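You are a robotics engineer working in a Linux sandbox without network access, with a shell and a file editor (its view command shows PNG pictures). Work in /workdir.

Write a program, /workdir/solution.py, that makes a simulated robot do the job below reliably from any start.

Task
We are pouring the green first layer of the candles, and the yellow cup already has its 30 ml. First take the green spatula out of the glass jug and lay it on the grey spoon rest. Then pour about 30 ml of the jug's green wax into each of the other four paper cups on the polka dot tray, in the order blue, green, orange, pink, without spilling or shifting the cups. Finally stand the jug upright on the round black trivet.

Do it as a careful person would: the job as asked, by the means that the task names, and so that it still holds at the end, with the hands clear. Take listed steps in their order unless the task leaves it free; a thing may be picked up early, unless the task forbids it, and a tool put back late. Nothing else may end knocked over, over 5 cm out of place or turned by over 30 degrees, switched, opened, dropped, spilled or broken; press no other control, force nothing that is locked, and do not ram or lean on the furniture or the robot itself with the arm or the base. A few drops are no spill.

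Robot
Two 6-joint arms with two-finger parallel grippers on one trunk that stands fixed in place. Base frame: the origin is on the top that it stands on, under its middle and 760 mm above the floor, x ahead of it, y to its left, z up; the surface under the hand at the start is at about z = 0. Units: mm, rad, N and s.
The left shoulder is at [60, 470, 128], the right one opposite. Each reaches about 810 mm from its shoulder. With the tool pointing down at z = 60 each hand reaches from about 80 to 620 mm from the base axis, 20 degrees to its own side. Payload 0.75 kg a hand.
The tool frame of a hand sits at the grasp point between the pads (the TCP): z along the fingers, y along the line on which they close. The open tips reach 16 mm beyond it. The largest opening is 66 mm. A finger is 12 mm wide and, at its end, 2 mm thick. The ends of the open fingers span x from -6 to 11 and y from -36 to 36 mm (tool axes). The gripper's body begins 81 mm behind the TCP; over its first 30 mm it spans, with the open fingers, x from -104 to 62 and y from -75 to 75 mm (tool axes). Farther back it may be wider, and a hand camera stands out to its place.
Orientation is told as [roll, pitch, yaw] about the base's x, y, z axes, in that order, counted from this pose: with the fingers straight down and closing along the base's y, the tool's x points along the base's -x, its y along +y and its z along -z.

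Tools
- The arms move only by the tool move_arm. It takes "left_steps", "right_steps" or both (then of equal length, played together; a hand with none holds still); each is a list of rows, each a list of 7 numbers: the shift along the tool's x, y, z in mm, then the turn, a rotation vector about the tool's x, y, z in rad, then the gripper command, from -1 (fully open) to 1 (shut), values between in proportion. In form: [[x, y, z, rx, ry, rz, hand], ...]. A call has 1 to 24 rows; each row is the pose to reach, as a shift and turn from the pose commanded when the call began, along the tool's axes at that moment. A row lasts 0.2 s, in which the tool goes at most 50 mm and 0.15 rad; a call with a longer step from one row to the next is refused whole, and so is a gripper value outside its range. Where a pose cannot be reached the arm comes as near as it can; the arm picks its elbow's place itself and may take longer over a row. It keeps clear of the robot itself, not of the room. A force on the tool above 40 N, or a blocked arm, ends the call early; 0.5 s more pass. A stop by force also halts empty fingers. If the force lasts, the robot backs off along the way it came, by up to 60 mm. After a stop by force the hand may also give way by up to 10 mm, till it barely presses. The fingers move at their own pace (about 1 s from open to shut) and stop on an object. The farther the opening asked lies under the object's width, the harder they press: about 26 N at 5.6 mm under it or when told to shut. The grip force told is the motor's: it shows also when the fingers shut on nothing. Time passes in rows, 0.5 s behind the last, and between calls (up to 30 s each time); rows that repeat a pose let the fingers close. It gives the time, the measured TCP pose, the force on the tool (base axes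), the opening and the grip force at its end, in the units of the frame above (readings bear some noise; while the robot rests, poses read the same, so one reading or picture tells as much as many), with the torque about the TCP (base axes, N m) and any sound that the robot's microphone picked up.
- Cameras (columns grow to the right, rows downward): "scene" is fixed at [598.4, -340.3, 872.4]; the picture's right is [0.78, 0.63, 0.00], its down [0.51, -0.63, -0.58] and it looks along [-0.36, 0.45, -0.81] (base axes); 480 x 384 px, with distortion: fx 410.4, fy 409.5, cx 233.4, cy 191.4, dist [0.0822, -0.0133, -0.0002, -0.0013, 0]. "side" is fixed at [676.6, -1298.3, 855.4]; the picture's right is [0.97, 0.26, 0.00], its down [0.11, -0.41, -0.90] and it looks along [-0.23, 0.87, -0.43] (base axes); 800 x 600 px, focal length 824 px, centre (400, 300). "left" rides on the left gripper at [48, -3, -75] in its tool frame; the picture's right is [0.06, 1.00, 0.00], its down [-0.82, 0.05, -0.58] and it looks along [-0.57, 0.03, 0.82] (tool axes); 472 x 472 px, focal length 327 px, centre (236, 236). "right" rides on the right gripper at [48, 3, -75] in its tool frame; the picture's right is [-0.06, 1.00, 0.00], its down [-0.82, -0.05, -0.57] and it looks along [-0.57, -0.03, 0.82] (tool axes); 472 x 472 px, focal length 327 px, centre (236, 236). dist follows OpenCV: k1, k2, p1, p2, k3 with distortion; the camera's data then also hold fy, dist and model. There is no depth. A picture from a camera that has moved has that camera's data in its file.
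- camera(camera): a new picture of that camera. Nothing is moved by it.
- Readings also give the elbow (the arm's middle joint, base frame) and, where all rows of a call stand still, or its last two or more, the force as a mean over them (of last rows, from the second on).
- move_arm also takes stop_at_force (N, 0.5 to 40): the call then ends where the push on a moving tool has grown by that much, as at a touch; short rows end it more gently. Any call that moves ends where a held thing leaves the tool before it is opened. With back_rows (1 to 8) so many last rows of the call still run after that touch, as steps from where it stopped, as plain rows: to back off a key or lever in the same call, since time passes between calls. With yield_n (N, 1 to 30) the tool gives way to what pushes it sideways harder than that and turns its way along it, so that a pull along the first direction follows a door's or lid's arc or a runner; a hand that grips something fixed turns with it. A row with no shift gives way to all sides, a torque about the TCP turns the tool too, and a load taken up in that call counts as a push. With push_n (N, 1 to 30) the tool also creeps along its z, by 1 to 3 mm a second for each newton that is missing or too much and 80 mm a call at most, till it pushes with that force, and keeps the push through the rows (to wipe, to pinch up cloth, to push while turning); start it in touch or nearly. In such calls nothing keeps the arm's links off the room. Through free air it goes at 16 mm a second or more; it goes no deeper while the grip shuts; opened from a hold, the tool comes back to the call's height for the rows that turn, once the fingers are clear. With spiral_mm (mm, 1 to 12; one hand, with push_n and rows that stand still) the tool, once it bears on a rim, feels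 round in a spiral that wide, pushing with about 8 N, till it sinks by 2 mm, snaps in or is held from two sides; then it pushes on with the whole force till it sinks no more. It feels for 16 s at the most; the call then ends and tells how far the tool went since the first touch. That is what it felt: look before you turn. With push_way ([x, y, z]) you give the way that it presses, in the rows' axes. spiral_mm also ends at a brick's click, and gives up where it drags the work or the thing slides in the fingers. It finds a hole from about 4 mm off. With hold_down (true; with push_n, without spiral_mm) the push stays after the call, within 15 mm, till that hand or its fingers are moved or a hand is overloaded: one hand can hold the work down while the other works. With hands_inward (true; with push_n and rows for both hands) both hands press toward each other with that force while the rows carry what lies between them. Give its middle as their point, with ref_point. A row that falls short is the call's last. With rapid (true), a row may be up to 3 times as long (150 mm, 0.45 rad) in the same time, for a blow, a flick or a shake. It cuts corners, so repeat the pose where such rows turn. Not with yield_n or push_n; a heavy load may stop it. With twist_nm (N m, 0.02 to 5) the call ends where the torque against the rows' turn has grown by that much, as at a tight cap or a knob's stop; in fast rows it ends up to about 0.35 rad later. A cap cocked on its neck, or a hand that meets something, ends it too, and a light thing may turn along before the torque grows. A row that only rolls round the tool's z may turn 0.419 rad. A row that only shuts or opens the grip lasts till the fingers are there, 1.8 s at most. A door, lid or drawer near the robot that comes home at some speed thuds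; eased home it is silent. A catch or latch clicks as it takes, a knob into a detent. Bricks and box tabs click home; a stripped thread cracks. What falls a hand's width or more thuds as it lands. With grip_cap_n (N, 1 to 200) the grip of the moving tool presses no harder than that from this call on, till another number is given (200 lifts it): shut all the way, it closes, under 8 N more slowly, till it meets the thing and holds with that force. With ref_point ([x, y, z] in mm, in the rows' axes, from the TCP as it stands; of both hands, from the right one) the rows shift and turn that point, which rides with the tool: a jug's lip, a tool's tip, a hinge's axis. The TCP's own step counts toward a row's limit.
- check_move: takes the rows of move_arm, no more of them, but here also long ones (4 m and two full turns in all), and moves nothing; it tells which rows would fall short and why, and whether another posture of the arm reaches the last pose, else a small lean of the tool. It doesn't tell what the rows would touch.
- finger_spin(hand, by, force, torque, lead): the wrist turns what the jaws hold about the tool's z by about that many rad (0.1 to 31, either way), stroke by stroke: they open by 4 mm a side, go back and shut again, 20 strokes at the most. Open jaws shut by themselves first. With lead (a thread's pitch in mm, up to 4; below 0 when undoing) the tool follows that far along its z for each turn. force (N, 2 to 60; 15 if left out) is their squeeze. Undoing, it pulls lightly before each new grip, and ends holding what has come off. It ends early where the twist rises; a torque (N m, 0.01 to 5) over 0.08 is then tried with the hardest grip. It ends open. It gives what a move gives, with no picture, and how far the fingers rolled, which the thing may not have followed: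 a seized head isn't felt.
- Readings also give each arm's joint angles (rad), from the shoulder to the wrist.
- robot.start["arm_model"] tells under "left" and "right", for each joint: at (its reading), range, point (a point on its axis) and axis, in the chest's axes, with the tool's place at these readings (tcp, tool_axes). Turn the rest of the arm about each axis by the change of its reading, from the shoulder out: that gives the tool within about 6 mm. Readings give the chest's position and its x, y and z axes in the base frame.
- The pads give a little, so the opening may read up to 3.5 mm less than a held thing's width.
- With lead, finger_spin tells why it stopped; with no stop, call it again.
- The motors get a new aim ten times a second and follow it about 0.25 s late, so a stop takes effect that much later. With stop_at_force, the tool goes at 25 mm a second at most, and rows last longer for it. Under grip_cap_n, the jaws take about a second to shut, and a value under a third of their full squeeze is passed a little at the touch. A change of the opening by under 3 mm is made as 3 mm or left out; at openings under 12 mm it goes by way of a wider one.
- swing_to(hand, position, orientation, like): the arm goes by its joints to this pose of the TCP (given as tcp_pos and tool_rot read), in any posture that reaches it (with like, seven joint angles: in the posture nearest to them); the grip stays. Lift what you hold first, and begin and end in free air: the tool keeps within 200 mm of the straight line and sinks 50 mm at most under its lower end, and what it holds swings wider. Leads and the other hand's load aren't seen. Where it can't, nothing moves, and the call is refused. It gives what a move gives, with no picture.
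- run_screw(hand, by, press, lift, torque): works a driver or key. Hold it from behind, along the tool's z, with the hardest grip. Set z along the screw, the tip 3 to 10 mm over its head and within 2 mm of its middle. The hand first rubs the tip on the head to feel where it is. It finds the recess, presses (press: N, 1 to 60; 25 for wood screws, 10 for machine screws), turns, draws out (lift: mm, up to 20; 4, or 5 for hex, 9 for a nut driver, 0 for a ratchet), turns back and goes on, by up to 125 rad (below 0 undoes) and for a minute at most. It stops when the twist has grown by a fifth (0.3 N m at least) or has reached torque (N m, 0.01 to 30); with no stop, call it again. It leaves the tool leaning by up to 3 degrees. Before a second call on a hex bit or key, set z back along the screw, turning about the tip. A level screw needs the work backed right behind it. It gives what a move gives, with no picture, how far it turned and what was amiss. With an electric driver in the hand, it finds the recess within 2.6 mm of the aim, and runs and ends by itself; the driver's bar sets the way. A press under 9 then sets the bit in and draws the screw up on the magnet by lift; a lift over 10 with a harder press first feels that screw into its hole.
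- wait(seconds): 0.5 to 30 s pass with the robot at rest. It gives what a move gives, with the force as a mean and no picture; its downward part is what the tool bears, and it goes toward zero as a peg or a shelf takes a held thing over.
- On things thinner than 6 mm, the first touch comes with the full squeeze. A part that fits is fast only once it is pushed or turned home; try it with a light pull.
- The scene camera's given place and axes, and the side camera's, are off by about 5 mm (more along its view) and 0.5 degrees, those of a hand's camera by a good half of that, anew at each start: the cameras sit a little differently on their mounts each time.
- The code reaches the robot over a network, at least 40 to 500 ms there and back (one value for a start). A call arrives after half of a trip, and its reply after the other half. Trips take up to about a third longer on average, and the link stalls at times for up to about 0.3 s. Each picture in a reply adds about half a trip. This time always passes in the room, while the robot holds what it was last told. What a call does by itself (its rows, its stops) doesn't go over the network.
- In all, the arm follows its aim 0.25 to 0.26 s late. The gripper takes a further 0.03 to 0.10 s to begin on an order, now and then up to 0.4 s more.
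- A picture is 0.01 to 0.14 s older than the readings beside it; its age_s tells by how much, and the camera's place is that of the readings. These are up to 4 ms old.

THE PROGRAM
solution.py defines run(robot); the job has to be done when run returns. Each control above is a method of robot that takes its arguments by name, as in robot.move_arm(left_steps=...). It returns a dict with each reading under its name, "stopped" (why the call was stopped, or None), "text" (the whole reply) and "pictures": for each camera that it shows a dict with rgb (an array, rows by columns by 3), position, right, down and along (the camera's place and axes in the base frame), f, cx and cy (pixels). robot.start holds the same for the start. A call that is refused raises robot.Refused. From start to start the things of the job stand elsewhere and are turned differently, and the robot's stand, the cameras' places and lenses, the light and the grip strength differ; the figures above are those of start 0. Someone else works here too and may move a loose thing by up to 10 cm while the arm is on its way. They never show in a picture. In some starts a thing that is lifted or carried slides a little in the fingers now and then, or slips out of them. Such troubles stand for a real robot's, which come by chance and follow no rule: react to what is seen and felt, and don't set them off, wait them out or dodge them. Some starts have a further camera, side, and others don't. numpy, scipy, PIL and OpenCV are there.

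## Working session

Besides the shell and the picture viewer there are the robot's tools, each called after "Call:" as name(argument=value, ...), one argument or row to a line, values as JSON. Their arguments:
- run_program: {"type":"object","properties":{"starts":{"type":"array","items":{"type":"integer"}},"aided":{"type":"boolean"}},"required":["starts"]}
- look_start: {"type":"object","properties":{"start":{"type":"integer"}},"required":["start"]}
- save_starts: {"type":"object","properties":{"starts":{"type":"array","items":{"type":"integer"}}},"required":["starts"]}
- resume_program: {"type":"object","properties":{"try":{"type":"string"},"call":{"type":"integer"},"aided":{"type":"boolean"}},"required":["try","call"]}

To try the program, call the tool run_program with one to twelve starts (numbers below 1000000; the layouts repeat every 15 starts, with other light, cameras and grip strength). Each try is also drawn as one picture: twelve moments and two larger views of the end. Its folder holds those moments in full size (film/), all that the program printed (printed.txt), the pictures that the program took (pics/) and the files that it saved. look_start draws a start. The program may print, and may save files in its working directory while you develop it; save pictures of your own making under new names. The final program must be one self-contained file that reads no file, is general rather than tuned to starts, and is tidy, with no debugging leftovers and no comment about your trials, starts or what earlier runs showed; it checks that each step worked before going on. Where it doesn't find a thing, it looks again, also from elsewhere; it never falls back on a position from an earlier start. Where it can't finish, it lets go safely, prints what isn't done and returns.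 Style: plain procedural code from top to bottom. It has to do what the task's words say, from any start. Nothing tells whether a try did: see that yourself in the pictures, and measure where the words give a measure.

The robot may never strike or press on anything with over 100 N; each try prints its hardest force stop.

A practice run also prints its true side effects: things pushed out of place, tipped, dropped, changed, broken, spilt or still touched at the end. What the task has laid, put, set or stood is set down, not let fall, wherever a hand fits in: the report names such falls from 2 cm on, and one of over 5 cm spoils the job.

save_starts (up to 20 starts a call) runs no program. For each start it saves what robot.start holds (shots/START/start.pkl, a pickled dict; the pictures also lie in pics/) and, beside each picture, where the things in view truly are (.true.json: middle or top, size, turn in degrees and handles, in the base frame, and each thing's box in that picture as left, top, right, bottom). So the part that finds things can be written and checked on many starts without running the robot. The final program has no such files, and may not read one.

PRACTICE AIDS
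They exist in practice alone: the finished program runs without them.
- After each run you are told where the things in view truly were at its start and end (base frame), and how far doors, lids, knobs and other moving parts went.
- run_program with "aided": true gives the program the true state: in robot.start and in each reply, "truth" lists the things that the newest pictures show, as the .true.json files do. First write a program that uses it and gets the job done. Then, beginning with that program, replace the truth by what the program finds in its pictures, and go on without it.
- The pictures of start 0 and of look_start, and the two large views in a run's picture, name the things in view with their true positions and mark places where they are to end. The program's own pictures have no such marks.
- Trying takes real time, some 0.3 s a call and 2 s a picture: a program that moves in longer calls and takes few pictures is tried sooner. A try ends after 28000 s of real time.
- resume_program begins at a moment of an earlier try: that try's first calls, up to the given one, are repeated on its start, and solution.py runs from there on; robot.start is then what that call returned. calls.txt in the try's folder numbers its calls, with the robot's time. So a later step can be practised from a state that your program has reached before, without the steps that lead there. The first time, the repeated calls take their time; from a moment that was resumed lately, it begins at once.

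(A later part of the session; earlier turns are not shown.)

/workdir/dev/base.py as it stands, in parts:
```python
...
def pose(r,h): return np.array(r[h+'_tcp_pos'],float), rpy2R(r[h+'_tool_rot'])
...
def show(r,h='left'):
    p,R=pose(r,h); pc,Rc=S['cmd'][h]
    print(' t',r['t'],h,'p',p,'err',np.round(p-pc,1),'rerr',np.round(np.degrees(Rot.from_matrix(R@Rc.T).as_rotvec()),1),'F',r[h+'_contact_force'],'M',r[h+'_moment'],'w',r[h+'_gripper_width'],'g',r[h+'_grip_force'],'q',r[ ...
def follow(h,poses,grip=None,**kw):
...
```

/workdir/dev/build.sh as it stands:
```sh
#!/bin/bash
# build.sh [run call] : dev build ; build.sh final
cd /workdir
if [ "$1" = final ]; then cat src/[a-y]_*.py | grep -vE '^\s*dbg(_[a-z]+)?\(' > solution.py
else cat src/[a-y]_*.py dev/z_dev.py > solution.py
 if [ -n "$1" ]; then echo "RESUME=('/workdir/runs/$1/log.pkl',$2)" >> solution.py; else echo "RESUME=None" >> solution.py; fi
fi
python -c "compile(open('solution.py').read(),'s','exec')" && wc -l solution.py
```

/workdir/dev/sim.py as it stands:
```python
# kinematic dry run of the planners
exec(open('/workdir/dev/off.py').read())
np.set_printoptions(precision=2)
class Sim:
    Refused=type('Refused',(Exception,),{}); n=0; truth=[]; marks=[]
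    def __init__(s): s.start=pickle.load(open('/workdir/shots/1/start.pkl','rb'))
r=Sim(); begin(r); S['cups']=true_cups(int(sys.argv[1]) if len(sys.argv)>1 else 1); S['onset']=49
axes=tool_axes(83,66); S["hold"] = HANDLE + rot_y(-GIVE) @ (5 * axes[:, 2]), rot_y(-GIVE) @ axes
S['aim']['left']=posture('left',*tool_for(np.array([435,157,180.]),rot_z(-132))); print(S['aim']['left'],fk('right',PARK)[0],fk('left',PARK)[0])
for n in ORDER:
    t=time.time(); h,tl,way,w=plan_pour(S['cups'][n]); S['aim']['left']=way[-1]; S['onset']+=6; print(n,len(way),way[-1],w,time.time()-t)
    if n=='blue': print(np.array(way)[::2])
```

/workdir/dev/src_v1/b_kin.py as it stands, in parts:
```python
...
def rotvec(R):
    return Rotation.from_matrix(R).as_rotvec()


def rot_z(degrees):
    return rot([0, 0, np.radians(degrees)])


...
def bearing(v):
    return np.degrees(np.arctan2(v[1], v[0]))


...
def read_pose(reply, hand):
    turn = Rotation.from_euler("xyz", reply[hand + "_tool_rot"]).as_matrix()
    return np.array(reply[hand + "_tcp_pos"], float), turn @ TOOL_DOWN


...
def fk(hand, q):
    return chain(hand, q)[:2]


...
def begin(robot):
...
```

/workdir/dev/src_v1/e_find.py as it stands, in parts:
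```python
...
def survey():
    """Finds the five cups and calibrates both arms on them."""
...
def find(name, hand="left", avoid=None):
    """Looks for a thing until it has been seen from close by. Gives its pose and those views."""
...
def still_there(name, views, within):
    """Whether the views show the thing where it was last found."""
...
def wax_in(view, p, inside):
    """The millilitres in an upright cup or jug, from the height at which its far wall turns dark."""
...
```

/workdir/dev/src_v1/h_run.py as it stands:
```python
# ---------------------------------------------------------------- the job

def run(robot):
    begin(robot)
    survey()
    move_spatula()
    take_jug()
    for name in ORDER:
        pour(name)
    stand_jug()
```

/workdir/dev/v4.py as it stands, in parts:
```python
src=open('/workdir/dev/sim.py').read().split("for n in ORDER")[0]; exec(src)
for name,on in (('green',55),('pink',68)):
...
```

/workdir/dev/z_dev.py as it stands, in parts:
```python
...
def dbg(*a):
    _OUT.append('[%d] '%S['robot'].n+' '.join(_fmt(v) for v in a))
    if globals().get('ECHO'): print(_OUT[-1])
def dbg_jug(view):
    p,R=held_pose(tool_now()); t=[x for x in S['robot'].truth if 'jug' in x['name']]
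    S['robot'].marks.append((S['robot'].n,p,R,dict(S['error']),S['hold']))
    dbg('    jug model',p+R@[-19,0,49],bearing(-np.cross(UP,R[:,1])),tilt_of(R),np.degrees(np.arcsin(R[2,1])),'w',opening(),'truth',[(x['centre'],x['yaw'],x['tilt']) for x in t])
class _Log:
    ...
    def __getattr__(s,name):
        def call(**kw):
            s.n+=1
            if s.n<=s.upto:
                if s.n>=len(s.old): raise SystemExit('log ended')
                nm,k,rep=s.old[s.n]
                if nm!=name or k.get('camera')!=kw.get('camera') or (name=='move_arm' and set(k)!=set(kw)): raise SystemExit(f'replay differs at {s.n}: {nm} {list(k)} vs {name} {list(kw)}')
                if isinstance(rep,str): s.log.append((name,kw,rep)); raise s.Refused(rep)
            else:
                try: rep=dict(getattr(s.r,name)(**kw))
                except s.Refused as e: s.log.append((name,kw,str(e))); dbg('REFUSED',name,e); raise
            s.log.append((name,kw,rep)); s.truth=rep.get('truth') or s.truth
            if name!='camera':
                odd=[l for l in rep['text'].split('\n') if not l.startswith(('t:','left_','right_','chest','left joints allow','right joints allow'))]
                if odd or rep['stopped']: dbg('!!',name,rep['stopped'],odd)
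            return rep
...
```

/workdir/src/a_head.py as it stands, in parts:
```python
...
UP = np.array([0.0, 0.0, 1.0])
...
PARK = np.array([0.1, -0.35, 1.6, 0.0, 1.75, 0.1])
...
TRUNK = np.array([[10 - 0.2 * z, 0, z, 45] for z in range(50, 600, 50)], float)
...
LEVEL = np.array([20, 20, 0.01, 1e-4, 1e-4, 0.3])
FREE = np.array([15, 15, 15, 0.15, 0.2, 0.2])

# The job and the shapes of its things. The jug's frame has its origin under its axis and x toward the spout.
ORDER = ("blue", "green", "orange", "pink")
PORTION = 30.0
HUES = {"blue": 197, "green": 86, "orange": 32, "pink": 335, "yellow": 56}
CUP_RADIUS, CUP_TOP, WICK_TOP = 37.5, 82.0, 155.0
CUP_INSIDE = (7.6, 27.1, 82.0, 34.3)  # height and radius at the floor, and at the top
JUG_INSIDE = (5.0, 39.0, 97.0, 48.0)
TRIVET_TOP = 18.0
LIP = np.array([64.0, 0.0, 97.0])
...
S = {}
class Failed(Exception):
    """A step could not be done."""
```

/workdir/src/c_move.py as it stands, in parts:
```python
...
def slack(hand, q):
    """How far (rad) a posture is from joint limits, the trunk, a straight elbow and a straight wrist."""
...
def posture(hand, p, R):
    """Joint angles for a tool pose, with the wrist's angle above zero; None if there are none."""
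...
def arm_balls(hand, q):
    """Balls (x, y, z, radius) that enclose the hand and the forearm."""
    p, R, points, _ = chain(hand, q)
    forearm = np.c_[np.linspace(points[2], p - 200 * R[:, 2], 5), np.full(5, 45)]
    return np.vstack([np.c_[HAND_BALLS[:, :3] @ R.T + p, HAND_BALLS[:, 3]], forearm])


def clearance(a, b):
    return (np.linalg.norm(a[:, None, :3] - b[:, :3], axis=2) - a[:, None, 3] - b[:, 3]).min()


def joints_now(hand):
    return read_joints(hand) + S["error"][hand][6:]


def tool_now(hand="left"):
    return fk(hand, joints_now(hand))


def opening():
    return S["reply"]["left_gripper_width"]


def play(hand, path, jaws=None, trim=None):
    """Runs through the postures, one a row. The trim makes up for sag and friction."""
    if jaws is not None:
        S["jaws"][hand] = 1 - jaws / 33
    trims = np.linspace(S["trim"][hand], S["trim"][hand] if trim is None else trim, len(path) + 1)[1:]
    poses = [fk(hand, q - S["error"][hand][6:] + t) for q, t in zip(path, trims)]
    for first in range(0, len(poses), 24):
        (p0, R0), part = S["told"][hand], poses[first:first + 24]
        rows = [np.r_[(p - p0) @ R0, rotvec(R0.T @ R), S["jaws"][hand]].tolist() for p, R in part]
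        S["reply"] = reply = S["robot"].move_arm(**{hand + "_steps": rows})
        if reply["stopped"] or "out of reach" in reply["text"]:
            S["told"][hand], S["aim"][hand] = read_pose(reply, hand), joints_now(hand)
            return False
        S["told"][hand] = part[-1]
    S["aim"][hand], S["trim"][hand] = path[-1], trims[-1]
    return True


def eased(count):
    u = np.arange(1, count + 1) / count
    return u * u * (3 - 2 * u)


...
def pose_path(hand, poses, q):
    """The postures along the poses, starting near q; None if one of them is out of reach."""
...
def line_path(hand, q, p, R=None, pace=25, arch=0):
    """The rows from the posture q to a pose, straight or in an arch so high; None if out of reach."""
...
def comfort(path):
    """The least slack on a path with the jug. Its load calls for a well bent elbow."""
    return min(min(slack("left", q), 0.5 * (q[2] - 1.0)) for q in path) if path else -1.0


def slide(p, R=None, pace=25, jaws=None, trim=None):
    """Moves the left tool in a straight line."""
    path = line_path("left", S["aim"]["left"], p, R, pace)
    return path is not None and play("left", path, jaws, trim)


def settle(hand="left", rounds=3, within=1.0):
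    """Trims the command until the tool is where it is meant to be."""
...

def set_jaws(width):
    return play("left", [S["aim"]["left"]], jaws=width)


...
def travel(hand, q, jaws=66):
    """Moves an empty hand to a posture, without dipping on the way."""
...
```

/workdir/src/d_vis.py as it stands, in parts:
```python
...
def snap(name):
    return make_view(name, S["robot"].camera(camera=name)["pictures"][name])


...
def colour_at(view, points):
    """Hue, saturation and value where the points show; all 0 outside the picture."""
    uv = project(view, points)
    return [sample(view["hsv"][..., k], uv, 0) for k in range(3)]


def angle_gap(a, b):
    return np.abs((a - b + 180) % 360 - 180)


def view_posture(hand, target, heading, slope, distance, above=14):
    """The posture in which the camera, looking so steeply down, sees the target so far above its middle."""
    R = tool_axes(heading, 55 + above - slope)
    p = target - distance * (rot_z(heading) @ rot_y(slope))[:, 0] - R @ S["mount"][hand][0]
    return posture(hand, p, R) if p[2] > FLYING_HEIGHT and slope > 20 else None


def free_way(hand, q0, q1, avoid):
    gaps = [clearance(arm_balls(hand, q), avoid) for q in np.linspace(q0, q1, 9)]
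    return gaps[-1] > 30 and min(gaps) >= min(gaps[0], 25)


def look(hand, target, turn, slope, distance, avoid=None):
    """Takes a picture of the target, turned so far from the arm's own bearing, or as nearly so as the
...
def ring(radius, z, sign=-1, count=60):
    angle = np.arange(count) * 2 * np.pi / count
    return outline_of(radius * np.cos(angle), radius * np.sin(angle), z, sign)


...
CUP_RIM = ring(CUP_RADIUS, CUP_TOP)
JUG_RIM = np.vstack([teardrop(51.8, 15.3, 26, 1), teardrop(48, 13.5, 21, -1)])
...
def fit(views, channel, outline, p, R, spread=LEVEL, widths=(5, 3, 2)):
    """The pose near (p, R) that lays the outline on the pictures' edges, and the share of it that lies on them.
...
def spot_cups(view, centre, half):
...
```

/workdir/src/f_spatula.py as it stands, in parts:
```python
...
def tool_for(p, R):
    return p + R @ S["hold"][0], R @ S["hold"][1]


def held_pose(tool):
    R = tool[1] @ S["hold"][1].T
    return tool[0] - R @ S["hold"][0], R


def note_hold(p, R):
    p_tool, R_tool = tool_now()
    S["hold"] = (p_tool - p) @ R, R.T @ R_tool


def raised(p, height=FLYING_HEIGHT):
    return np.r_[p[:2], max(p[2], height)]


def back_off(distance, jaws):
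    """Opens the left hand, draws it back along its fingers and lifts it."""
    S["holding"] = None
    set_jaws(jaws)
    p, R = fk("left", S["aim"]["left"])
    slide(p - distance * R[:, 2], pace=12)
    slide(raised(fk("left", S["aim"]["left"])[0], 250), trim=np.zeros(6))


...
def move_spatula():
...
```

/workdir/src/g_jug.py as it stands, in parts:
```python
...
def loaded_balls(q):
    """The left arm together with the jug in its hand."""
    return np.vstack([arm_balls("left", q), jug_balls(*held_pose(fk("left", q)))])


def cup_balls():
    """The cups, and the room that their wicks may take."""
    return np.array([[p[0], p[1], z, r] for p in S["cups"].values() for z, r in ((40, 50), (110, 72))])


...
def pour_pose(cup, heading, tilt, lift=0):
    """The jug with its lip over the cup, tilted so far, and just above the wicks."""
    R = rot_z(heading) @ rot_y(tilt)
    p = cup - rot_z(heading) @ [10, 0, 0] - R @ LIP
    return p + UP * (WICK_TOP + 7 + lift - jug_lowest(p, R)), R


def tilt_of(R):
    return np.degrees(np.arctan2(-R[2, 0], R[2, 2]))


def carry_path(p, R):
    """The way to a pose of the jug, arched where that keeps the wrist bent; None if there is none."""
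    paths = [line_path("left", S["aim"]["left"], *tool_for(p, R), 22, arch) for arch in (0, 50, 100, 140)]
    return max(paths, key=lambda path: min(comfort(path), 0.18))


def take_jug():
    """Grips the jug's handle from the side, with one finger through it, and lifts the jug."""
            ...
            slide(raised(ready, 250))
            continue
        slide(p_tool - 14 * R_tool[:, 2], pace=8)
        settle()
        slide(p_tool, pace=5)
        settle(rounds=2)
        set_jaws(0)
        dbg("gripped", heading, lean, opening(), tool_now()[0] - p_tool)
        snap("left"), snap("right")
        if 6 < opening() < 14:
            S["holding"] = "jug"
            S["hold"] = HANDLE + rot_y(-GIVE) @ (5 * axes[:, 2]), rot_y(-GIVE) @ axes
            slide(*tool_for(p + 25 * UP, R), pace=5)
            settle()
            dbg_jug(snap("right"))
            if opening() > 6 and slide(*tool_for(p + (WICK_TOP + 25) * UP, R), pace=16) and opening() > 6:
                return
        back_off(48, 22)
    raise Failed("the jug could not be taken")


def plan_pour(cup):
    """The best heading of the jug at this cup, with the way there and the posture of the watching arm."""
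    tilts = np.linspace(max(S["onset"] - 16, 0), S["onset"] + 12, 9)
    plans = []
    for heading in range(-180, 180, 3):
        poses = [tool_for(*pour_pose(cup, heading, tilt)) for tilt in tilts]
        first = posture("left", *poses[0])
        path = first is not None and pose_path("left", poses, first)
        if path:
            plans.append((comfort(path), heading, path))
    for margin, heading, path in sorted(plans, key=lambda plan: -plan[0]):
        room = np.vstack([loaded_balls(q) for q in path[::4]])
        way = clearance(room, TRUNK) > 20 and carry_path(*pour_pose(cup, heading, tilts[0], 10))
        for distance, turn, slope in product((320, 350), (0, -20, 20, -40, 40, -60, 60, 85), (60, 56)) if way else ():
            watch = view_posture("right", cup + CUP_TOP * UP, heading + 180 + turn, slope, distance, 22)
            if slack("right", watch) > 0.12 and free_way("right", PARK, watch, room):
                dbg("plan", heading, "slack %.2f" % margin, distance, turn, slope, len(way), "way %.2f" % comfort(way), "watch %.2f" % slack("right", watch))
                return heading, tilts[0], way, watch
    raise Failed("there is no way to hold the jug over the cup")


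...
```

```bash
cd /workdir; cp -r src dev/src_v2; python - <<'E'
import re
def sub(f,a,b,n=1):
    s=open(f).read(); assert s.count(a)>=1,(f,a); open(f,'w').write(s.replace(a,b,n))
sub('src/c_move.py','''    """Runs through the postures, one a row. The trim makes up for sag and friction."""
    if jaws is not None:''','''    """Runs through the postures, one a row, and tells whether it got to the end. The trim makes up for
    sag and friction. While the right arm moves, a held jug is swirled a little."""
    if jaws is not None:''')
sub('src/c_move.py','''        rows = [np.r_[(p - p0) @ R0, rotvec(R0.T @ R), S["jaws"][hand]].tolist() for p, R in part]
        S["reply"] = reply = S["robot"].move_arm(**{hand + "_steps": rows})
        if reply["stopped"] or "out of reach" in reply["text"]:
            S["told"][hand], S["aim"][hand] = read_pose(reply, hand), joints_now(hand)
            return False
''','''        steps = {hand: [np.r_[(p - p0) @ R0, rotvec(R0.T @ R), S["jaws"][hand]].tolist() for p, R in part]}
        if hand == "right" and S["holding"] == "jug":
            phases = np.linspace(0, 2 * np.pi * round(len(part) / 6), len(part) + 1)[1:]
            steps["left"] = [[0, 0, 0, 0, 0, 0.03 * float(np.sin(phase)), 1] for phase in phases]
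        S["reply"] = reply = S["robot"].move_arm(**{name + "_steps": rows for name, rows in steps.items()})
        if reply["stopped"] or "out of reach" in reply["text"]:
            for name in steps:
                S["told"][name], S["aim"][name] = read_pose(reply, name), joints_now(name)
            return False
''')
sub('src/c_move.py','''def set_jaws(width):''','''def take_up_slack(path):
    """Leans each joint of the left arm toward the coming move until friction lets it follow."""
    start, change = joints_now("left"), path[-1] - S["aim"]["left"]
    way = np.sign(change) * (np.abs(change) > 0.02)
    for _ in range(5):
        way = way * (way * (joints_now("left") - start) < 0.002)
        if not (way.any() and play("left", [S["aim"]["left"]] * 2, trim=S["trim"]["left"] + 0.009 * way)):
            break


def set_jaws(width):''')
sub('src/f_spatula.py','''    slide(p - distance * R[:, 2], pace=12)
    slide(raised(fk("left", S["aim"]["left"])[0], 250), trim=np.zeros(6))''','''    path = line_path("left", S["aim"]["left"], p - distance * R[:, 2], pace=10)
    if path:
        take_up_slack(path)
        play("left", path)
    slide(raised(fk("left", S["aim"]["left"])[0], 250))''')
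sub('src/a_head.py','''FREE = np.array([15, 15, 15, 0.15, 0.2, 0.2])
''','''FREE = np.array([15, 15, 15, 0.15, 0.2, 0.2])
IN_HAND = np.array([6, 6, 10, 0.12, 0.015, 0.1])
''')
sub('src/a_head.py','''PORTION = 30.0
''','''PORTION = 30.0
RUNNING_DIP = 8.0  # running wax stands lower at a cup's wall than still wax, by so many ml
EMPTY_TILT = 85.0
''')
s=open('src/g_jug.py').read()
head=s[:s.index('def plan_pour(cup):')]
head=head.replace('''        snap("left"), snap("right")
''','').replace('''            dbg_jug(snap("right"))
''','''            dbg_jug()
''')
tail='''def see_jug(view, within):
    """Notes anew how the jug sits in the hand if its lip is off by more than within."""
    p, R = held_pose(tool_now())
    p_seen, R_seen, share = fit([view], "light", JUG_RIM, p, R, IN_HAND, (12, 8, 4, 2.5))
    off = np.linalg.norm(p_seen + R_seen @ LIP - p - R @ LIP)
    dbg("    see jug", p_seen + R_seen @ LIP - p - R @ LIP, np.degrees(rotvec(R.T @ R_seen)), "share %.2f" % share)
    if share > 0.45 and off > within:
        note_hold(p_seen, R_seen)


def check_grip():
    if opening() < 6:
        S["holding"] = None
        raise Failed("the jug has slipped out of the hand")


def carry(p, R):
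    """Carries the jug to a pose."""
    for _ in range(3):
        path = carry_path(p, R)
        arrived = path and play("left", path)
        check_grip()
        if arrived:
            return
    raise Failed("the jug could not be carried")


# ---------------------------------------------------------------- pouring
# S["onset"] is the tilt at which wax is expected to leave the jug; S["heading"] and S["tilt"] are the jug's.

def flow_at(tilt):
    """The millilitres that leave the jug for each further degree."""
    return max(2.0, 9.5 - 0.22 * (tilt - 48))


def plan_pour(cup):
    """The best heading of the jug at this cup, and the posture of the arm that watches."""
    tilts = np.linspace(S["onset"] - 16, min(S["onset"] + 70 / flow_at(S["onset"]), EMPTY_TILT), 9)
    plans = []
    for heading in range(-180, 180, 3):
        poses = [tool_for(*pour_pose(cup, heading, tilt)) for tilt in tilts]
        first = posture("left", *poses[0])
        path = first is not None and pose_path("left", poses, first)
        if path:
            plans.append((comfort(path), heading, path))
    for margin, heading, path in sorted(plans, key=lambda plan: -plan[0]):
        room = np.vstack([loaded_balls(q) for q in path[::4]])
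        way = clearance(room, TRUNK) > 20 and carry_path(*pour_pose(cup, heading, tilts[0], 10))
        for distance, turn, slope in product((320, 350), (0, -20, 20, -40, 40, -60, 60, 85), (60, 56)) if way else ():
            watch = view_posture("right", cup + CUP_TOP * UP, heading + 180 + turn, slope, distance, 22)
            if slack("right", watch) > 0.12 and free_way("right", PARK, watch, room):
                dbg("plan", heading, "slack %.2f" % margin, distance, turn, slope, len(way), "way %.2f" % comfort(way), "watch %.2f" % slack("right", watch))
                return heading, watch
    raise Failed("there is no way to hold the jug over the cup")


def tilt_to(name, tilt, rows, lift=0):
    """Turns the jug about its lip over the cup."""
    shares = np.r_[0, eased(rows)]
    poses = [pour_pose(S["cups"][name], S["heading"], S["tilt"] + (tilt - S["tilt"]) * u, lift * u) for u in shares]
    path = pose_path("left", [tool_for(*pose) for pose in poses], S["aim"]["left"])
    done = path and play("left", (path + np.outer(1 - shares, S["aim"]["left"] - path[0]))[1:])
    check_grip()
    S["tilt"] = tilt if done else tilt_of(held_pose(fk("left", S["aim"]["left"]))[1])
    return done


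def see_cup(name, view, within):
    """The cup's place in the view, or None if it is not within so far of where it was."""
    p, _, share = fit([view], "white", CUP_RIM, S["cups"][name], np.eye(3), LEVEL + [0, 0, 3, 0, 0, 0], (6, 3, 2))
    dbg("    see cup", p - S["cups"][name], "share %.2f" % share)
    return p if share > 0.5 and np.linalg.norm(p - S["cups"][name]) < within else None


def wax_shows(view, p):
    mouth = np.vstack([ring(r, CUP_TOP, count=6 * r)[:, 0] for r in range(1, 33)]) + p
    hue, saturation, value = colour_at(view, mouth)
    return np.mean((angle_gap(hue, 145) < 30) & (saturation > 0.35)) > 0.01


def find_cup_again(name):
    """Takes the jug out of the way and looks where the cups stand now."""
    travel("right", PARK)
    p, R = S["places"]["jug"]
    carry(p + (WICK_TOP + 25) * UP, R)
    for turn, slope in ((0, 62), (-45, 62), (45, 62), (0, 75)):
        cup = S["cups"][name]
        for view in look("right", cup + CUP_TOP * UP, turn, slope, 380, loaded_balls(S["aim"]["left"])):
            spotted = spot_cups(view, cup, 260)
            for other, p in spotted.items():
                S["cups"][other] = fit([view], "white", CUP_RIM, p, np.eye(3), widths=(6, 3, 2))[0]
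            dbg("cups again", S["cups"], list(spotted))
            if name in spotted:
                return
    raise Failed(f"the {name} cup was not found")


def hold_over(name):
    """Brings the jug's lip over the cup and the right camera to where it sees both.
    Tells whether the cup is there."""
    travel("right", PARK)
    S["heading"], watch = plan_pour(S["cups"][name])
    S["tilt"] = S["onset"] - 16
    carry(*pour_pose(S["cups"][name], S["heading"], S["tilt"], 10))
    travel("right", watch)
    settle(within=2)
    view = snap("right")
    dbg_jug()
    cup = see_cup(name, view, 12)
    if cup is not None:
        dbg("cup", name, cup - S["cups"][name], "ml", wax_in(view, cup, CUP_INSIDE))
        S["cups"][name] = cup * [1, 1, 0]
        see_jug(view, 0)
    return cup is not None


def let_run(name):
    """Tilts the jug in small steps, watching the cup, until the running wax nears its portion."""
    if not tilt_to(name, S["onset"] - 5, 8):
        return
    settle(within=1.5)
    dbg_jug()
    level = gain = 0
    while S["tilt"] < EMPTY_TILT:
        view = snap("right")
        cup = see_cup(name, view, 8)
        if cup is None:
            return
        see_jug(view, 7)
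        amount = wax_in(view, cup, CUP_INSIDE)
        level = (level + gain + amount) / 2 if amount else 0
        dbg("  t", S["reply"]["t"], "tilt", S["tilt"], tilt_of(held_pose(tool_now())[1]), "ml", amount, level, wax_shows(view, cup), (held_pose(tool_now())[0] + held_pose(tool_now())[1] @ LIP - cup) @ rot_z(S["heading"]))
        if level > PORTION - RUNNING_DIP - 1:
            return
        gain = 3.2 if level < 13 else 1.8
        step = gain / flow_at(S["tilt"]) if amount or wax_shows(view, cup) else 0.9
        if not tilt_to(name, S["tilt"] + step, 1):
            return


def stop_and_measure(name):
    """Tips the jug back and gives the millilitres of still wax in the cup; None if the cup is gone."""
    S["onset"] = max(S["onset"], S["tilt"]) if S["tilt"] < S["onset"] - 4.9 else S["tilt"]
    dbg_jug()
    tilt_to(name, S["tilt"] - 9, 3)
    S["reply"] = S["robot"].wait(seconds=2)
    view = snap("right")
    cup = see_cup(name, view, 8)
    if cup is None:
        return None
    see_jug(view, 7)
    dbg("poured", name, wax_in(view, cup, CUP_INSIDE), "tilt", S["onset"])
    return wax_in(view, cup, CUP_INSIDE)


def pour(name):
    """Brings the wax in a cup up to its portion. Gives the millilitres that it holds."""
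    amount = 0
    for _ in range(4):
        there = hold_over(name)
        for _ in range(10 if there else 0):
            if amount < PORTION / 2:
                let_run(name)
            else:
                tilt_to(name, S["onset"] + min((PORTION - amount) / flow_at(S["onset"]), 3), 6)
                S["reply"] = S["robot"].wait(seconds=1)
            seen = stop_and_measure(name)
            if seen is None:
                break
            amount = seen
            if amount > PORTION - 3 or S["onset"] >= EMPTY_TILT:
                tilt_to(name, S["onset"] - 16, 4, 10)
                return amount
        find_cup_again(name)
    raise Failed(f"the {name} cup could not be filled")


# ---------------------------------------------------------------- setting the jug down

def plan_standing(place):
    """The jug's turn that suits the arm best at this place, and the postures on the way down."""
    plans = []
    for heading in range(-180, 180, 5):
        p_tool, R_tool = tool_for(place, rot_z(heading))
        hover = posture("left", p_tool + (WICK_TOP + 10) * UP, R_tool)
        descent = hover is not None and line_path("left", hover, p_tool)
        away = descent and line_path("left", descent[-1], p_tool - 48 * R_tool[:, 2])
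        if away and clearance(np.vstack([loaded_balls(descent[-1]), arm_balls("left", away[-1])]), cup_balls()) > 0:
            plans.append((comfort(descent + away), heading, descent))
    for margin, heading, descent in sorted(plans, key=lambda plan: -plan[0]):
        if carry_path(place + (WICK_TOP + 10) * UP, rot_z(heading)):
            dbg("stand", heading, "slack %.2f" % margin, len(plans))
            return rot_z(heading), descent
    raise Failed("there is no way to set the jug down")


def lower_jug(place, R, height):
    slide(*tool_for(place + height * UP, R), pace=16 if height > 20 else 6)
    check_grip()
    if height > 0:
        settle(rounds=2, within=2)


def stand_jug():
    """Stands the held jug on the trivet and draws the hand away. Tells whether it stands there."""
    for _ in range(4):
        travel("right", PARK)
        place = find("trivet", "right", loaded_balls(S["aim"]["left"]))[0] + TRIVET_TOP * UP
        travel("right", PARK)
        R, descent = plan_standing(place)
        carry(place + (WICK_TOP + 10) * UP, R)
        lower_jug(place, R, 45)
        views = look("right", place + 70 * UP, 0, 45, 380, np.vstack([loaded_balls(q) for q in descent[::4]]))
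        dbg_jug()
        if still_there("trivet", views, 15):
            see_jug(views[0], 8)
            lower_jug(place, R, 12)
            lower_jug(place, R, -4)
            dbg_jug()
            if still_there("trivet", [snap("right")], 15):
                break
        travel("right", PARK)
        slide(*tool_for(place + (WICK_TOP + 10) * UP, R), pace=16)
    else:
        raise Failed("the trivet was not seen clearly")
    back_off(48, 26)
    p, R, share = fit([snap("right")], "light", JUG_RIM, place, R, FREE, (12, 8, 4, 2.5))
    dbg_jug()
    dbg("standing", p - place, np.degrees(np.arccos(R[2, 2])), bearing(R[:, 0]), "share %.2f" % share)
    travel("right", PARK)
    return share > 0.35 and np.linalg.norm(p - place) < 25 and R[2, 2] > 0.98


'''
open('src/g_jug.py','w').write(head+tail)
open('src/h_run.py','w').write('''# ---------------------------------------------------------------- the job

def run(robot):
    begin(robot)
    survey()
    move_spatula()
    take_jug()
    for name in ORDER:
        pour(name)
    stand_jug()
    travel("left", PARK)
''')
sub('dev/z_dev.py','def dbg_jug(view):','def dbg_jug():')
sub('dev/z_dev.py','''s.log.append((name,kw,rep)); s.truth=rep.get('truth') or s.truth''','''s.log.append((name,kw,rep)); s.truth=rep.get('truth') or s.truth
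            if s.r is not None and s.n>s.upto and s.n%10==0: open('/tmp/live_%d.txt'%os.getpid(),'w').write('\\n'.join(_OUT)+'\\n')''')
sub('dev/sim.py',"h,tl,way,w=plan_pour(S['cups'][n]);","h,w=plan_pour(S['cups'][n]); way=carry_path(*pour_pose(S['cups'][n],h,S['onset']-16,10));")
sub('dev/sim.py',"    if n=='blue': print(np.array(way)[::2])\n","t=time.time(); plan_standing(np.array([580,40,18.])); print(time.time()-t)\n")
E
python dev/sim.py 1; dev/build.sh
```

```text
[ 0.33  0.    1.95  1.41  0.53 -1.52] [ 324.91 -443.66  326.93] [324.89 443.22 326.99]
[0] plan -129 slack 0.28 320 0 60 22 way 0.22 watch 0.42
blue 22 [ 0.95  0.09  1.64 -0.87  0.43  0.46] [ 1.02 -0.04  1.4  -0.04  1.49  0.13] 0.8820979595184326
[0] plan -144 slack 0.20 320 20 60 8 way 0.22 watch 0.23
green 8 [ 1.04  0.02  1.71 -0.71  0.34  0.15] [ 1.22 -0.17  1.54 -0.07  1.48  0.24] 0.8181157112121582
[0] plan -129 slack 0.29 320 20 60 11 way 0.22 watch 0.17
orange 11 [ 0.94 -0.3   2.04 -1.03  0.48  0.41] [ 1.14  0.28  0.98  0.03  1.59 -0.1 ] 0.7192633152008057
[0] plan -123 slack 0.34 320 20 56 8 way 0.36 watch 0.16
pink 8 [ 0.86 -0.    1.73 -1.09  0.54  0.37] [ 0.83  0.31  0.97  0.18  1.54 -0.49] 0.5836408138275146
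[0] stand -95 slack 0.20 8
0.6627931594848633
1264 solution.py
```

```bash
cd /workdir; python - <<'E'
s=open('src/g_jug.py').read()
s=s.replace('''max(S["onset"], S["tilt"]) if S["tilt"] < S["onset"] - 4.9 else S["tilt"]''','''S["tilt"]''')
open('src/g_jug.py','w').write(s)
E
dev/build.sh
```

```text
1264 solution.py
```

Call:
run_program(
  starts=[1,2,3,4],
  aided=true,
)

```text
start 1: the program ran to its end; ended at 419 s after 321 calls; force stops 0; side effects: none; picture: runs/016_start1/film.png
truly, at the start (base frame, mm): silicone spatula middle [447.0, 195.0, 94.0], turned 73.0 degrees; spoon rest middle [260.0, 270.0, 15.0], turned -90.0 degrees; glass measuring jug middle [448.0, 171.0, 49.0], turned -132.0 degrees; wicked paper cup middle [333.0, -59.0, 44.0], turned 35.0 degrees; wicked paper cup middle [246.0, -58.0, 44.0], turned -50.0 degrees; wicked paper cup middle [285.0, 60.0, 44.0], turned 8.0 degrees; wicked paper cup middle [391.0, 28.0, 44.0], turned 20.0 degrees; trivet top [580.0, 40.0, 18.0], turned -90.0 degrees; steel wax pitcher middle [363.0, -576.0, 48.0], turned 60.0 degrees; candle wick middle [304.0, 37.0, 76.0]; craft stick middle [332.0, 415.0, 1.0], turned -66.0 degrees; craft stick middle [262.0, 419.0, 1.0], turned -88.0 degrees; left hot plate heat dial middle [473.0, -545.0, 43.0], turned to 210.0 degrees (shut 210.0, open 0.0); craft stick middle [232.0, 424.0, 1.0], turned -91.0 degrees; craft stick middle [287.0, 447.0, 1.0], turned -81.0 degrees; craft stick middle [247.0, 441.0, 1.0], turned -90.0 degrees
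truly, at the end (base frame, mm): silicone spatula middle [263.0, 274.0, 18.0], turned 90.0 degrees; spoon rest middle [264.0, 270.0, 15.0], turned -90.0 degrees; glass measuring jug middle [586.0, 62.0, 67.0], turned -95.0 degrees; wicked paper cup middle [333.0, -59.0, 44.0], turned 35.0 degrees; wicked paper cup middle [246.0, -58.0, 44.0], turned -50.0 degrees; wicked paper cup middle [285.0, 60.0, 44.0], turned 8.0 degrees; wicked paper cup middle [391.0, 28.0, 44.0], turned 20.0 degrees; trivet top [580.0, 40.0, 18.0], turned -90.0 degrees; steel wax pitcher middle [363.0, -576.0, 48.0], turned 60.0 degrees; craft stick middle [332.0, 415.0, 1.0], turned -66.0 degrees; steel wax pitcher middle [477.0, 456.0, 48.0], turned 10.0 degrees; craft stick middle [287.0, 447.0, 1.0], turned -81.0 degrees; craft stick middle [262.0, 419.0, 1.0], turned -88.0 degrees; craft stick middle [247.0, 441.0, 1.0], turned -90.0 degrees; left hot plate heat dial middle [473.0, -545.0, 43.0], turned to 210.0 degrees (shut 210.0, open 0.0); craft stick middle [232.0, 424.0, 1.0], turned -91.0 degrees
truly, parts that move: left hot plate heat dial turns from 210 (shut) to 0 (open) degrees: 210 at the start, 210 to 210 on the way, 210 at the end

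start 2: the program ran to its end; ended at 365 s after 143 calls; force stops 0; side effects: none; picture: runs/016_start2/film.png
truly, at the start (base frame, mm): silicone spatula middle [447.0, 195.0, 94.0], turned 73.0 degrees; spoon rest middle [260.0, 270.0, 15.0], turned -90.0 degrees; glass measuring jug middle [448.0, 171.0, 49.0], turned -132.0 degrees; wicked paper cup middle [333.0, -59.0, 44.0], turned 35.0 degrees; wicked paper cup middle [246.0, -58.0, 44.0], turned -50.0 degrees; wicked paper cup middle [283.0, 57.0, 44.0], turned -120.0 degrees; wicked paper cup middle [391.0, 28.0, 44.0], turned 20.0 degrees; trivet top [580.0, 40.0, 18.0], turned -90.0 degrees; candle wick middle [348.0, -32.0, 80.0]; candle wick middle [218.0, -66.0, 68.0]; candle wick middle [347.0, -146.0, 82.0]; candle wick middle [385.0, -8.0, 77.0]; candle wick middle [253.0, 56.0, 76.0]; wicked paper cup middle [317.0, -149.0, 44.0], turned -65.0 degrees; polka dot tray middle [303.0, -29.0, 20.0], turned -112.0 degrees; craft stick middle [332.0, 415.0, 1.0], turned -66.0 degrees
truly, at the end (base frame, mm): silicone spatula middle [263.0, 274.0, 18.0], turned 90.0 degrees; spoon rest middle [264.0, 270.0, 15.0], turned -89.0 degrees; glass measuring jug middle [448.0, 171.0, 49.0], turned -132.0 degrees; wicked paper cup middle [333.0, -59.0, 44.0], turned 35.0 degrees; wicked paper cup middle [246.0, -58.0, 44.0], turned -50.0 degrees; wicked paper cup middle [283.0, 57.0, 44.0], turned -120.0 degrees; wicked paper cup middle [391.0, 28.0, 44.0], turned 20.0 degrees; trivet top [580.0, 40.0, 18.0], turned -90.0 degrees; candle wick middle [348.0, -32.0, 80.0]; candle wick middle [385.0, -8.0, 77.0]; candle wick middle [253.0, 56.0, 76.0]; candle wick middle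 [347.0, -146.0, 82.0]; candle wick middle [218.0, -66.0, 68.0]; polka dot tray middle [303.0, -29.0, 20.0], turned -112.0 degrees; wicked paper cup middle [317.0, -149.0, 44.0], turned -65.0 degrees; steel wax pitcher middle [477.0, 456.0, 48.0], turned 10.0 degrees
truly, parts that move: left hot plate heat dial turns from 210 (shut) to 0 (open) degrees: 210 at the start, 210 to 210 on the way, 210 at the end
Traceback (most recent call last):
  File "solution.py", line 1259, in run
    try: _run(L)
         ~~~~^^^
  File "solution.py", line 1209, in run
    take_jug()
    ~~~~~~~~^^
  File "solution.py", line 967, in take_jug
    raise Failed("the jug could not be taken")
<run_path>.Failed: the jug could not be taken

start 3: the program ran to its end; ended at 467 s after 316 calls; force stops 0; side effects: none; picture: runs/016_start3/film.png
truly, at the start (base frame, mm): silicone spatula middle [447.0, 195.0, 94.0], turned 73.0 degrees; spoon rest middle [260.0, 270.0, 15.0], turned -90.0 degrees; glass measuring jug middle [448.0, 171.0, 49.0], turned -132.0 degrees; wicked paper cup middle [333.0, -59.0, 44.0], turned 35.0 degrees; wicked paper cup middle [246.0, -58.0, 44.0], turned -50.0 degrees; wicked paper cup middle [285.0, 64.0, 44.0], turned -12.0 degrees; wicked paper cup middle [391.0, 28.0, 44.0], turned 20.0 degrees; trivet top [580.0, 40.0, 18.0], turned -90.0 degrees; candle wick middle [348.0, -32.0, 80.0]; candle wick middle [218.0, -66.0, 68.0]; candle wick middle [347.0, -146.0, 82.0]; candle wick middle [295.0, 36.0, 76.0]; candle wick middle [385.0, -8.0, 77.0]; wicked paper cup middle [317.0, -149.0, 44.0], turned -65.0 degrees; polka dot tray middle [303.0, -29.0, 20.0], turned -112.0 degrees; craft stick middle [332.0, 415.0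, 1.0], turned -66.0 degrees
truly, at the end (base frame, mm): silicone spatula middle [253.0, 276.0, 16.0], turned 92.0 degrees; spoon rest middle [260.0, 270.0, 15.0], turned -90.0 degrees; glass measuring jug middle [588.0, 57.0, 67.0], turned -95.0 degrees; wicked paper cup middle [333.0, -59.0, 44.0], turned 35.0 degrees; wicked paper cup middle [246.0, -58.0, 44.0], turned -50.0 degrees; wicked paper cup middle [285.0, 64.0, 44.0], turned -12.0 degrees; wicked paper cup middle [391.0, 28.0, 44.0], turned 20.0 degrees; trivet top [580.0, 40.0, 18.0], turned -90.0 degrees; steel wax pitcher middle [363.0, -576.0, 48.0], turned 60.0 degrees; steel wax pitcher middle [477.0, 456.0, 48.0], turned 10.0 degrees; craft stick middle [332.0, 415.0, 1.0], turned -66.0 degrees; craft stick middle [287.0, 447.0, 1.0], turned -81.0 degrees; left hot plate heat dial middle [473.0, -545.0, 43.0], turned to 210.0 degrees (shut 210.0, open 0.0); craft stick middle [262.0, 419.0, 1.0], turned -88.0 degrees; craft stick middle [247.0, 441.0, 1.0], turned -90.0 degrees; craft stick middle [233.0, 424.0, 1.0], turned -92.0 degrees
truly, parts that move: left hot plate heat dial turns from 210 (shut) to 0 (open) degrees: 210 at the start, 210 to 210 on the way, 210 at the end

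start 4: the program ran to its end; ended at 550 s after 312 calls; force stops 0; side effects: none; picture: runs/016_start4/film.png
truly, at the start (base frame, mm): silicone spatula middle [447.0, 195.0, 94.0], turned 73.0 degrees; spoon rest middle [260.0, 270.0, 15.0], turned -90.0 degrees; glass measuring jug middle [448.0, 171.0, 49.0], turned -132.0 degrees; wicked paper cup middle [333.0, -59.0, 44.0], turned 35.0 degrees; wicked paper cup middle [246.0, -58.0, 44.0], turned -50.0 degrees; wicked paper cup middle [282.0, 57.0, 44.0], turned 34.0 degrees; wicked paper cup middle [391.0, 28.0, 44.0], turned 20.0 degrees; trivet top [580.0, 40.0, 18.0], turned -90.0 degrees; candle wick middle [348.0, -32.0, 80.0]; candle wick middle [347.0, -146.0, 82.0]; candle wick middle [218.0, -66.0, 68.0]; candle wick middle [385.0, -8.0, 77.0]; candle wick middle [309.0, 45.0, 76.0]; wicked paper cup middle [317.0, -149.0, 44.0], turned -65.0 degrees; polka dot tray middle [303.0, -29.0, 20.0], turned -112.0 degrees; craft stick middle [332.0, 415.0, 1.0], turned -66.0 degrees
truly, at the end (base frame, mm): silicone spatula middle [264.0, 273.0, 18.0], turned 91.0 degrees; spoon rest middle [265.0, 270.0, 15.0], turned -91.0 degrees; glass measuring jug middle [593.0, 62.0, 67.0], turned -95.0 degrees; wicked paper cup middle [333.0, -59.0, 44.0], turned 35.0 degrees; wicked paper cup middle [246.0, -58.0, 44.0], turned -50.0 degrees; wicked paper cup middle [282.0, 57.0, 44.0], turned 34.0 degrees; wicked paper cup middle [391.0, 28.0, 44.0], turned 20.0 degrees; trivet top [580.0, 40.0, 18.0], turned -90.0 degrees; steel wax pitcher middle [363.0, -576.0, 48.0], turned 60.0 degrees; steel wax pitcher middle [477.0, 456.0, 48.0], turned 10.0 degrees; craft stick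 middle [332.0, 415.0, 1.0], turned -66.0 degrees; craft stick middle [287.0, 447.0, 1.0], turned -81.0 degrees; left hot plate heat dial middle [473.0, -545.0, 43.0], turned to 210.0 degrees (shut 210.0, open 0.0); craft stick middle [262.0, 419.0, 1.0], turned -88.0 degrees; craft stick middle [247.0, 441.0, 1.0], turned -90.0 degrees; craft stick middle [233.0, 424.0, 1.0], turned -92.0 degrees
truly, parts that move: left hot plate heat dial turns from 210 (shut) to 0 (open) degrees: 210 at the start, 210 to 210 on the way, 210 at the end
```

```bash
cd /workdir; cat > dev/show.sh <<'E'
#!/bin/bash
# show.sh RUN : the log without the per-step lines
grep -vE '^\[[0-9]+\]      ?(see cup|see jug)|^\[[0-9]+\]   t ' /workdir/runs/$1/dbg.txt | cut -c1-${2:-170}
E
chmod +x dev/show.sh; dev/show.sh 016_start2 ; dev/show.sh 016_start4
```

```text
[25] cups blue:[342.6 -56.9   0. ] green:[256.  -56.9   0. ] orange:[292.3  57.9   0. ] pink:[400.3  29.    0. ] yellow:[ 326.6 -147.3    0. ] (right [-2.4  1.3 -6.1] [-1
[30] find spoon rest [272. 267.   0.] [266. 271.   0.] 92.0 score 0.81
[30]   found [266.5 273.    0. ] 90.0
[37] find jug [443. 156.   0.] [443. 160.   0.] -136.0 score 0.45
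[37]   found [442.2 159.5   0. ] -132.0
[39] spatula in jug [455.  199.4  93.8] [16.1 51.8 84. ] share 0.76
[43] at spatula 37 0 [-0.6 -0.1  2.3] share 0.85
[51] gripped 18.0 [0.9 1.6 1.8]
[60] still there spoon rest [ 3.6 -9.4 -0. ] moved 10.1 share 0.54
[61] spatula in hand [ 5.  -3.1 -0.6] [10.4  0.2 -0.1] share 0.99
[67] down [ 0.2 -0.4  0.5]
[79] on rest [-70.6  -0.1  16.4] [79.4  0.7 16.1] score 0.76 share 0.95
[86] find jug [442.2 159.5   0. ] [442.2 159.5   0. ] -128.0 score 0.50
[86]   found [442.2 159.6   0. ] -131.7
[86] fill (162.7 169.0 155.6) 46.8
[94] still there jug [ 3.3 -3.8  0. ] moved 15.7 share 0.52
[102] find jug [442.2 159.6   0. ] [442.2 159.6   0. ] -128.0 score 0.48
[102]   found [442.1 159.4   0. ] -131.8
[102] fill (163.1 171.9 153.6) 46.7
[110] still there jug [ 2.8 -4.1 -0. ] moved 16.6 share 0.53
[118] find jug [442.1 159.4   0. ] [442.1 159.4   0. ] -128.0 score 0.51
[118]   found [442.3 159.7  -0. ] -131.7
[118] fill (162.9 169.0 151.3) 46.7
[126] still there jug [ 2.7 -4.5 -0. ] moved 16.7 share 0.52
[134] find jug [442.3 159.7  -0. ] [442.3 159.7  -0. ] -128.0 score 0.48
[134]   found [442.1 159.5   0. ] -131.6
[134] fill (165.3 171.0 158.0) 46.5
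[142] still there jug [ 3.  -4.3 -0. ] moved 16.8 share 0.54
Traceback (most recent call last):
  File "solution.py", line 1259, in run
    try: _run(L)
         ~~~~^^^
  File "solution.py", line 1209, in run
    take_jug()
    ~~~~~~~~^^
  File "solution.py", line 967, in take_jug
    raise Failed("the jug could not be taken")
<run_path>.Failed: the jug could not be taken

cpu 13 robot 364 calls 143
[25] cups blue:[325.4 -60.5   0. ] green:[239.1 -60.    0. ] orange:[274.9  54.7   0. ] pink:[383.6  25.    0. ] yellow:[ 309.  -150.6    0. ] (right [-2.6  1.2 -1.6] [-0
[30] find spoon rest [257. 264.   0.] [255. 270.   0.] 92.0 score 0.80
[30]   found [255.5 270.4   0. ] 90.0
[38] find jug [425. 156.   0.] [429. 154.   0.] -136.0 score 0.42
[38]   found [428.6 154.4   0. ] -132.0
[40] spatula in jug [441.6 193.9  94.2] [16.  51.7 84.1] share 0.79
[44] at spatula 37 0 [0.2 0.1 3. ] share 0.94
[50] gripped 17.4 [-0.4  0.5 -0.1]
[59] still there spoon rest [-0.1 -9.6 -0. ] moved 10.1 share 0.57
[60] spatula in hand [ 2.1 -5.1  2.4] [10.9  0.4  0.1] share 0.96
[66] down [0.9 0.  0.1]
[78] on rest [-69.3   0.5  16.7] [80.7  1.5 16.7] score 0.77 share 1.00
[86] find jug [428.6 154.4   0. ] [430.6 154.4   0. ] -136.0 score 0.46
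[86]   found [429.1 154.6   0. ] -131.2
[86] fill (159.9 165.9 161.7) 46.9
[93] still there jug [ 1.1 -3.3 -0. ] moved 5.1 share 0.53
[101] gripped 83 66 9.2 [ 0.7 -1.6  1.4]
[105]     jug model [442.5 168.5  74.5] -131.2 0.3 0.3 w 9.0 truth (((451.0 173.0 78.0) -130.0 3))
[107] plan -126 slack 0.29 320 0 60 23 way 0.28 watch 0.42
[113]     jug model [387.6  24.9 243.6] -126.1 31.1 -0.3 w 8.8 truth (((395.0 28.0 246.0) -125.0 28))
[113] cup blue [ 0.6 -0.3  0. ] ml 0.0
[116]     jug model [386.2  22.4 240.6] -126.1 42.0 -0.2 w 8.8 truth (((392.0 23.0 241.0) -126.0 40))
[147]     jug model [382.7  17.9 242. ] -126.3 51.5 -0.2 w 8.8 truth (((389.0 19.0 242.0) -126.0 49))
[150] poured blue 31.1 tilt 52.4
[152] plan -141 slack 0.15 320 20 60 7 way 0.21 watch 0.25
[157]     jug model [321.6   6.  248.9] -141.0 36.5 0.1 w 8.8 truth (((327.0 7.0 249.0) -140.0 35))
[157] cup green [0.2 0.4 0.5] ml 0.0
[161]     jug model [319.4   5.3 241.2] -140.8 47.6 0.1 w 8.8 truth (((325.0 4.0 239.0) -137.0 45))
[190]     jug model [314.1   2.4 237.4] -140.8 55.3 -0.6 w 8.6 truth (((321.0 1.0 234.0) -137.0 53))
[193] poured green 31.2 tilt 55.4
[195] plan -177 slack 0.31 320 60 60 48 way 0.19 watch 0.19
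[201]     jug model [380.2  60.1 248. ] -177.0 39.5 -0.2 w 8.6 truth (((384.0 61.0 246.0) -174.0 38))
[201] cup orange [0.9 0.9 0.1] ml 0.0
[203]     jug model [376.5  60.7 240.8] -176.8 50.3 -0.1 w 8.6 truth (((382.0 61.0 242.0) -173.0 49))
[236]     jug model [368.8  61.3 241.1] -177.1 59.2 -0.3 w 8.6 truth (((374.0 62.0 242.0) -173.0 58))
[239] poured orange 31.2 tilt 59.9
[241] plan -117 slack 0.37 320 0 56 48 way 0.25 watch 0.23
[246]     jug model [428.5 116.7 251.8] -117.1 43.5 0.1 w 8.6 truth (((436.0 118.0 253.0) -114.0 42))
[246] cup pink [ 1.5 -0.4  0.1] ml 0.0
[248]     jug model [428.4 111.5 241.7] -117.2 55.1 -0.1 w 8.6 truth (((434.0 114.0 242.0) -117.0 53))
[283]     jug model [424.4 101.4 240.7] -117.1 65.4 0.1 w 8.6 truth (((430.0 104.0 241.0) -117.0 64))
[286] poured pink 29.5 tilt 65.9
[291] find trivet [572.  42.   0.] [578.  38.   0.] 0.0 score 0.66
[291]   found [576.5  36.8   0. ] 0.1
[292] stand -95 slack 0.21 9
[298]     jug model [578.5  58.2 105.9] -94.7 0.5 -0.3 w 8.6 truth (((585.0 61.0 107.0) -95.0 1))
[298] still there trivet [5.1 3.3 0. ] moved 14.9 share 0.39
[300]     jug model [580.   56.6  70.9] -94.6 -0.5 0.7 w 8.6 truth (((592.0 64.0 68.0) -94.0 2))
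[301] still there trivet [0.3 0.2 0. ] moved 0.6 share 0.57
[310]     jug model [528.   71.9 250.1] -94.2 -0.9 -0.1 w 25.6 truth (((593.0 62.0 67.0) -95.0 0))
[310] standing [ 6.4 -2.6  0.3] 0.9 -96.4 share 0.74
cpu 23 robot 550 calls 312
```

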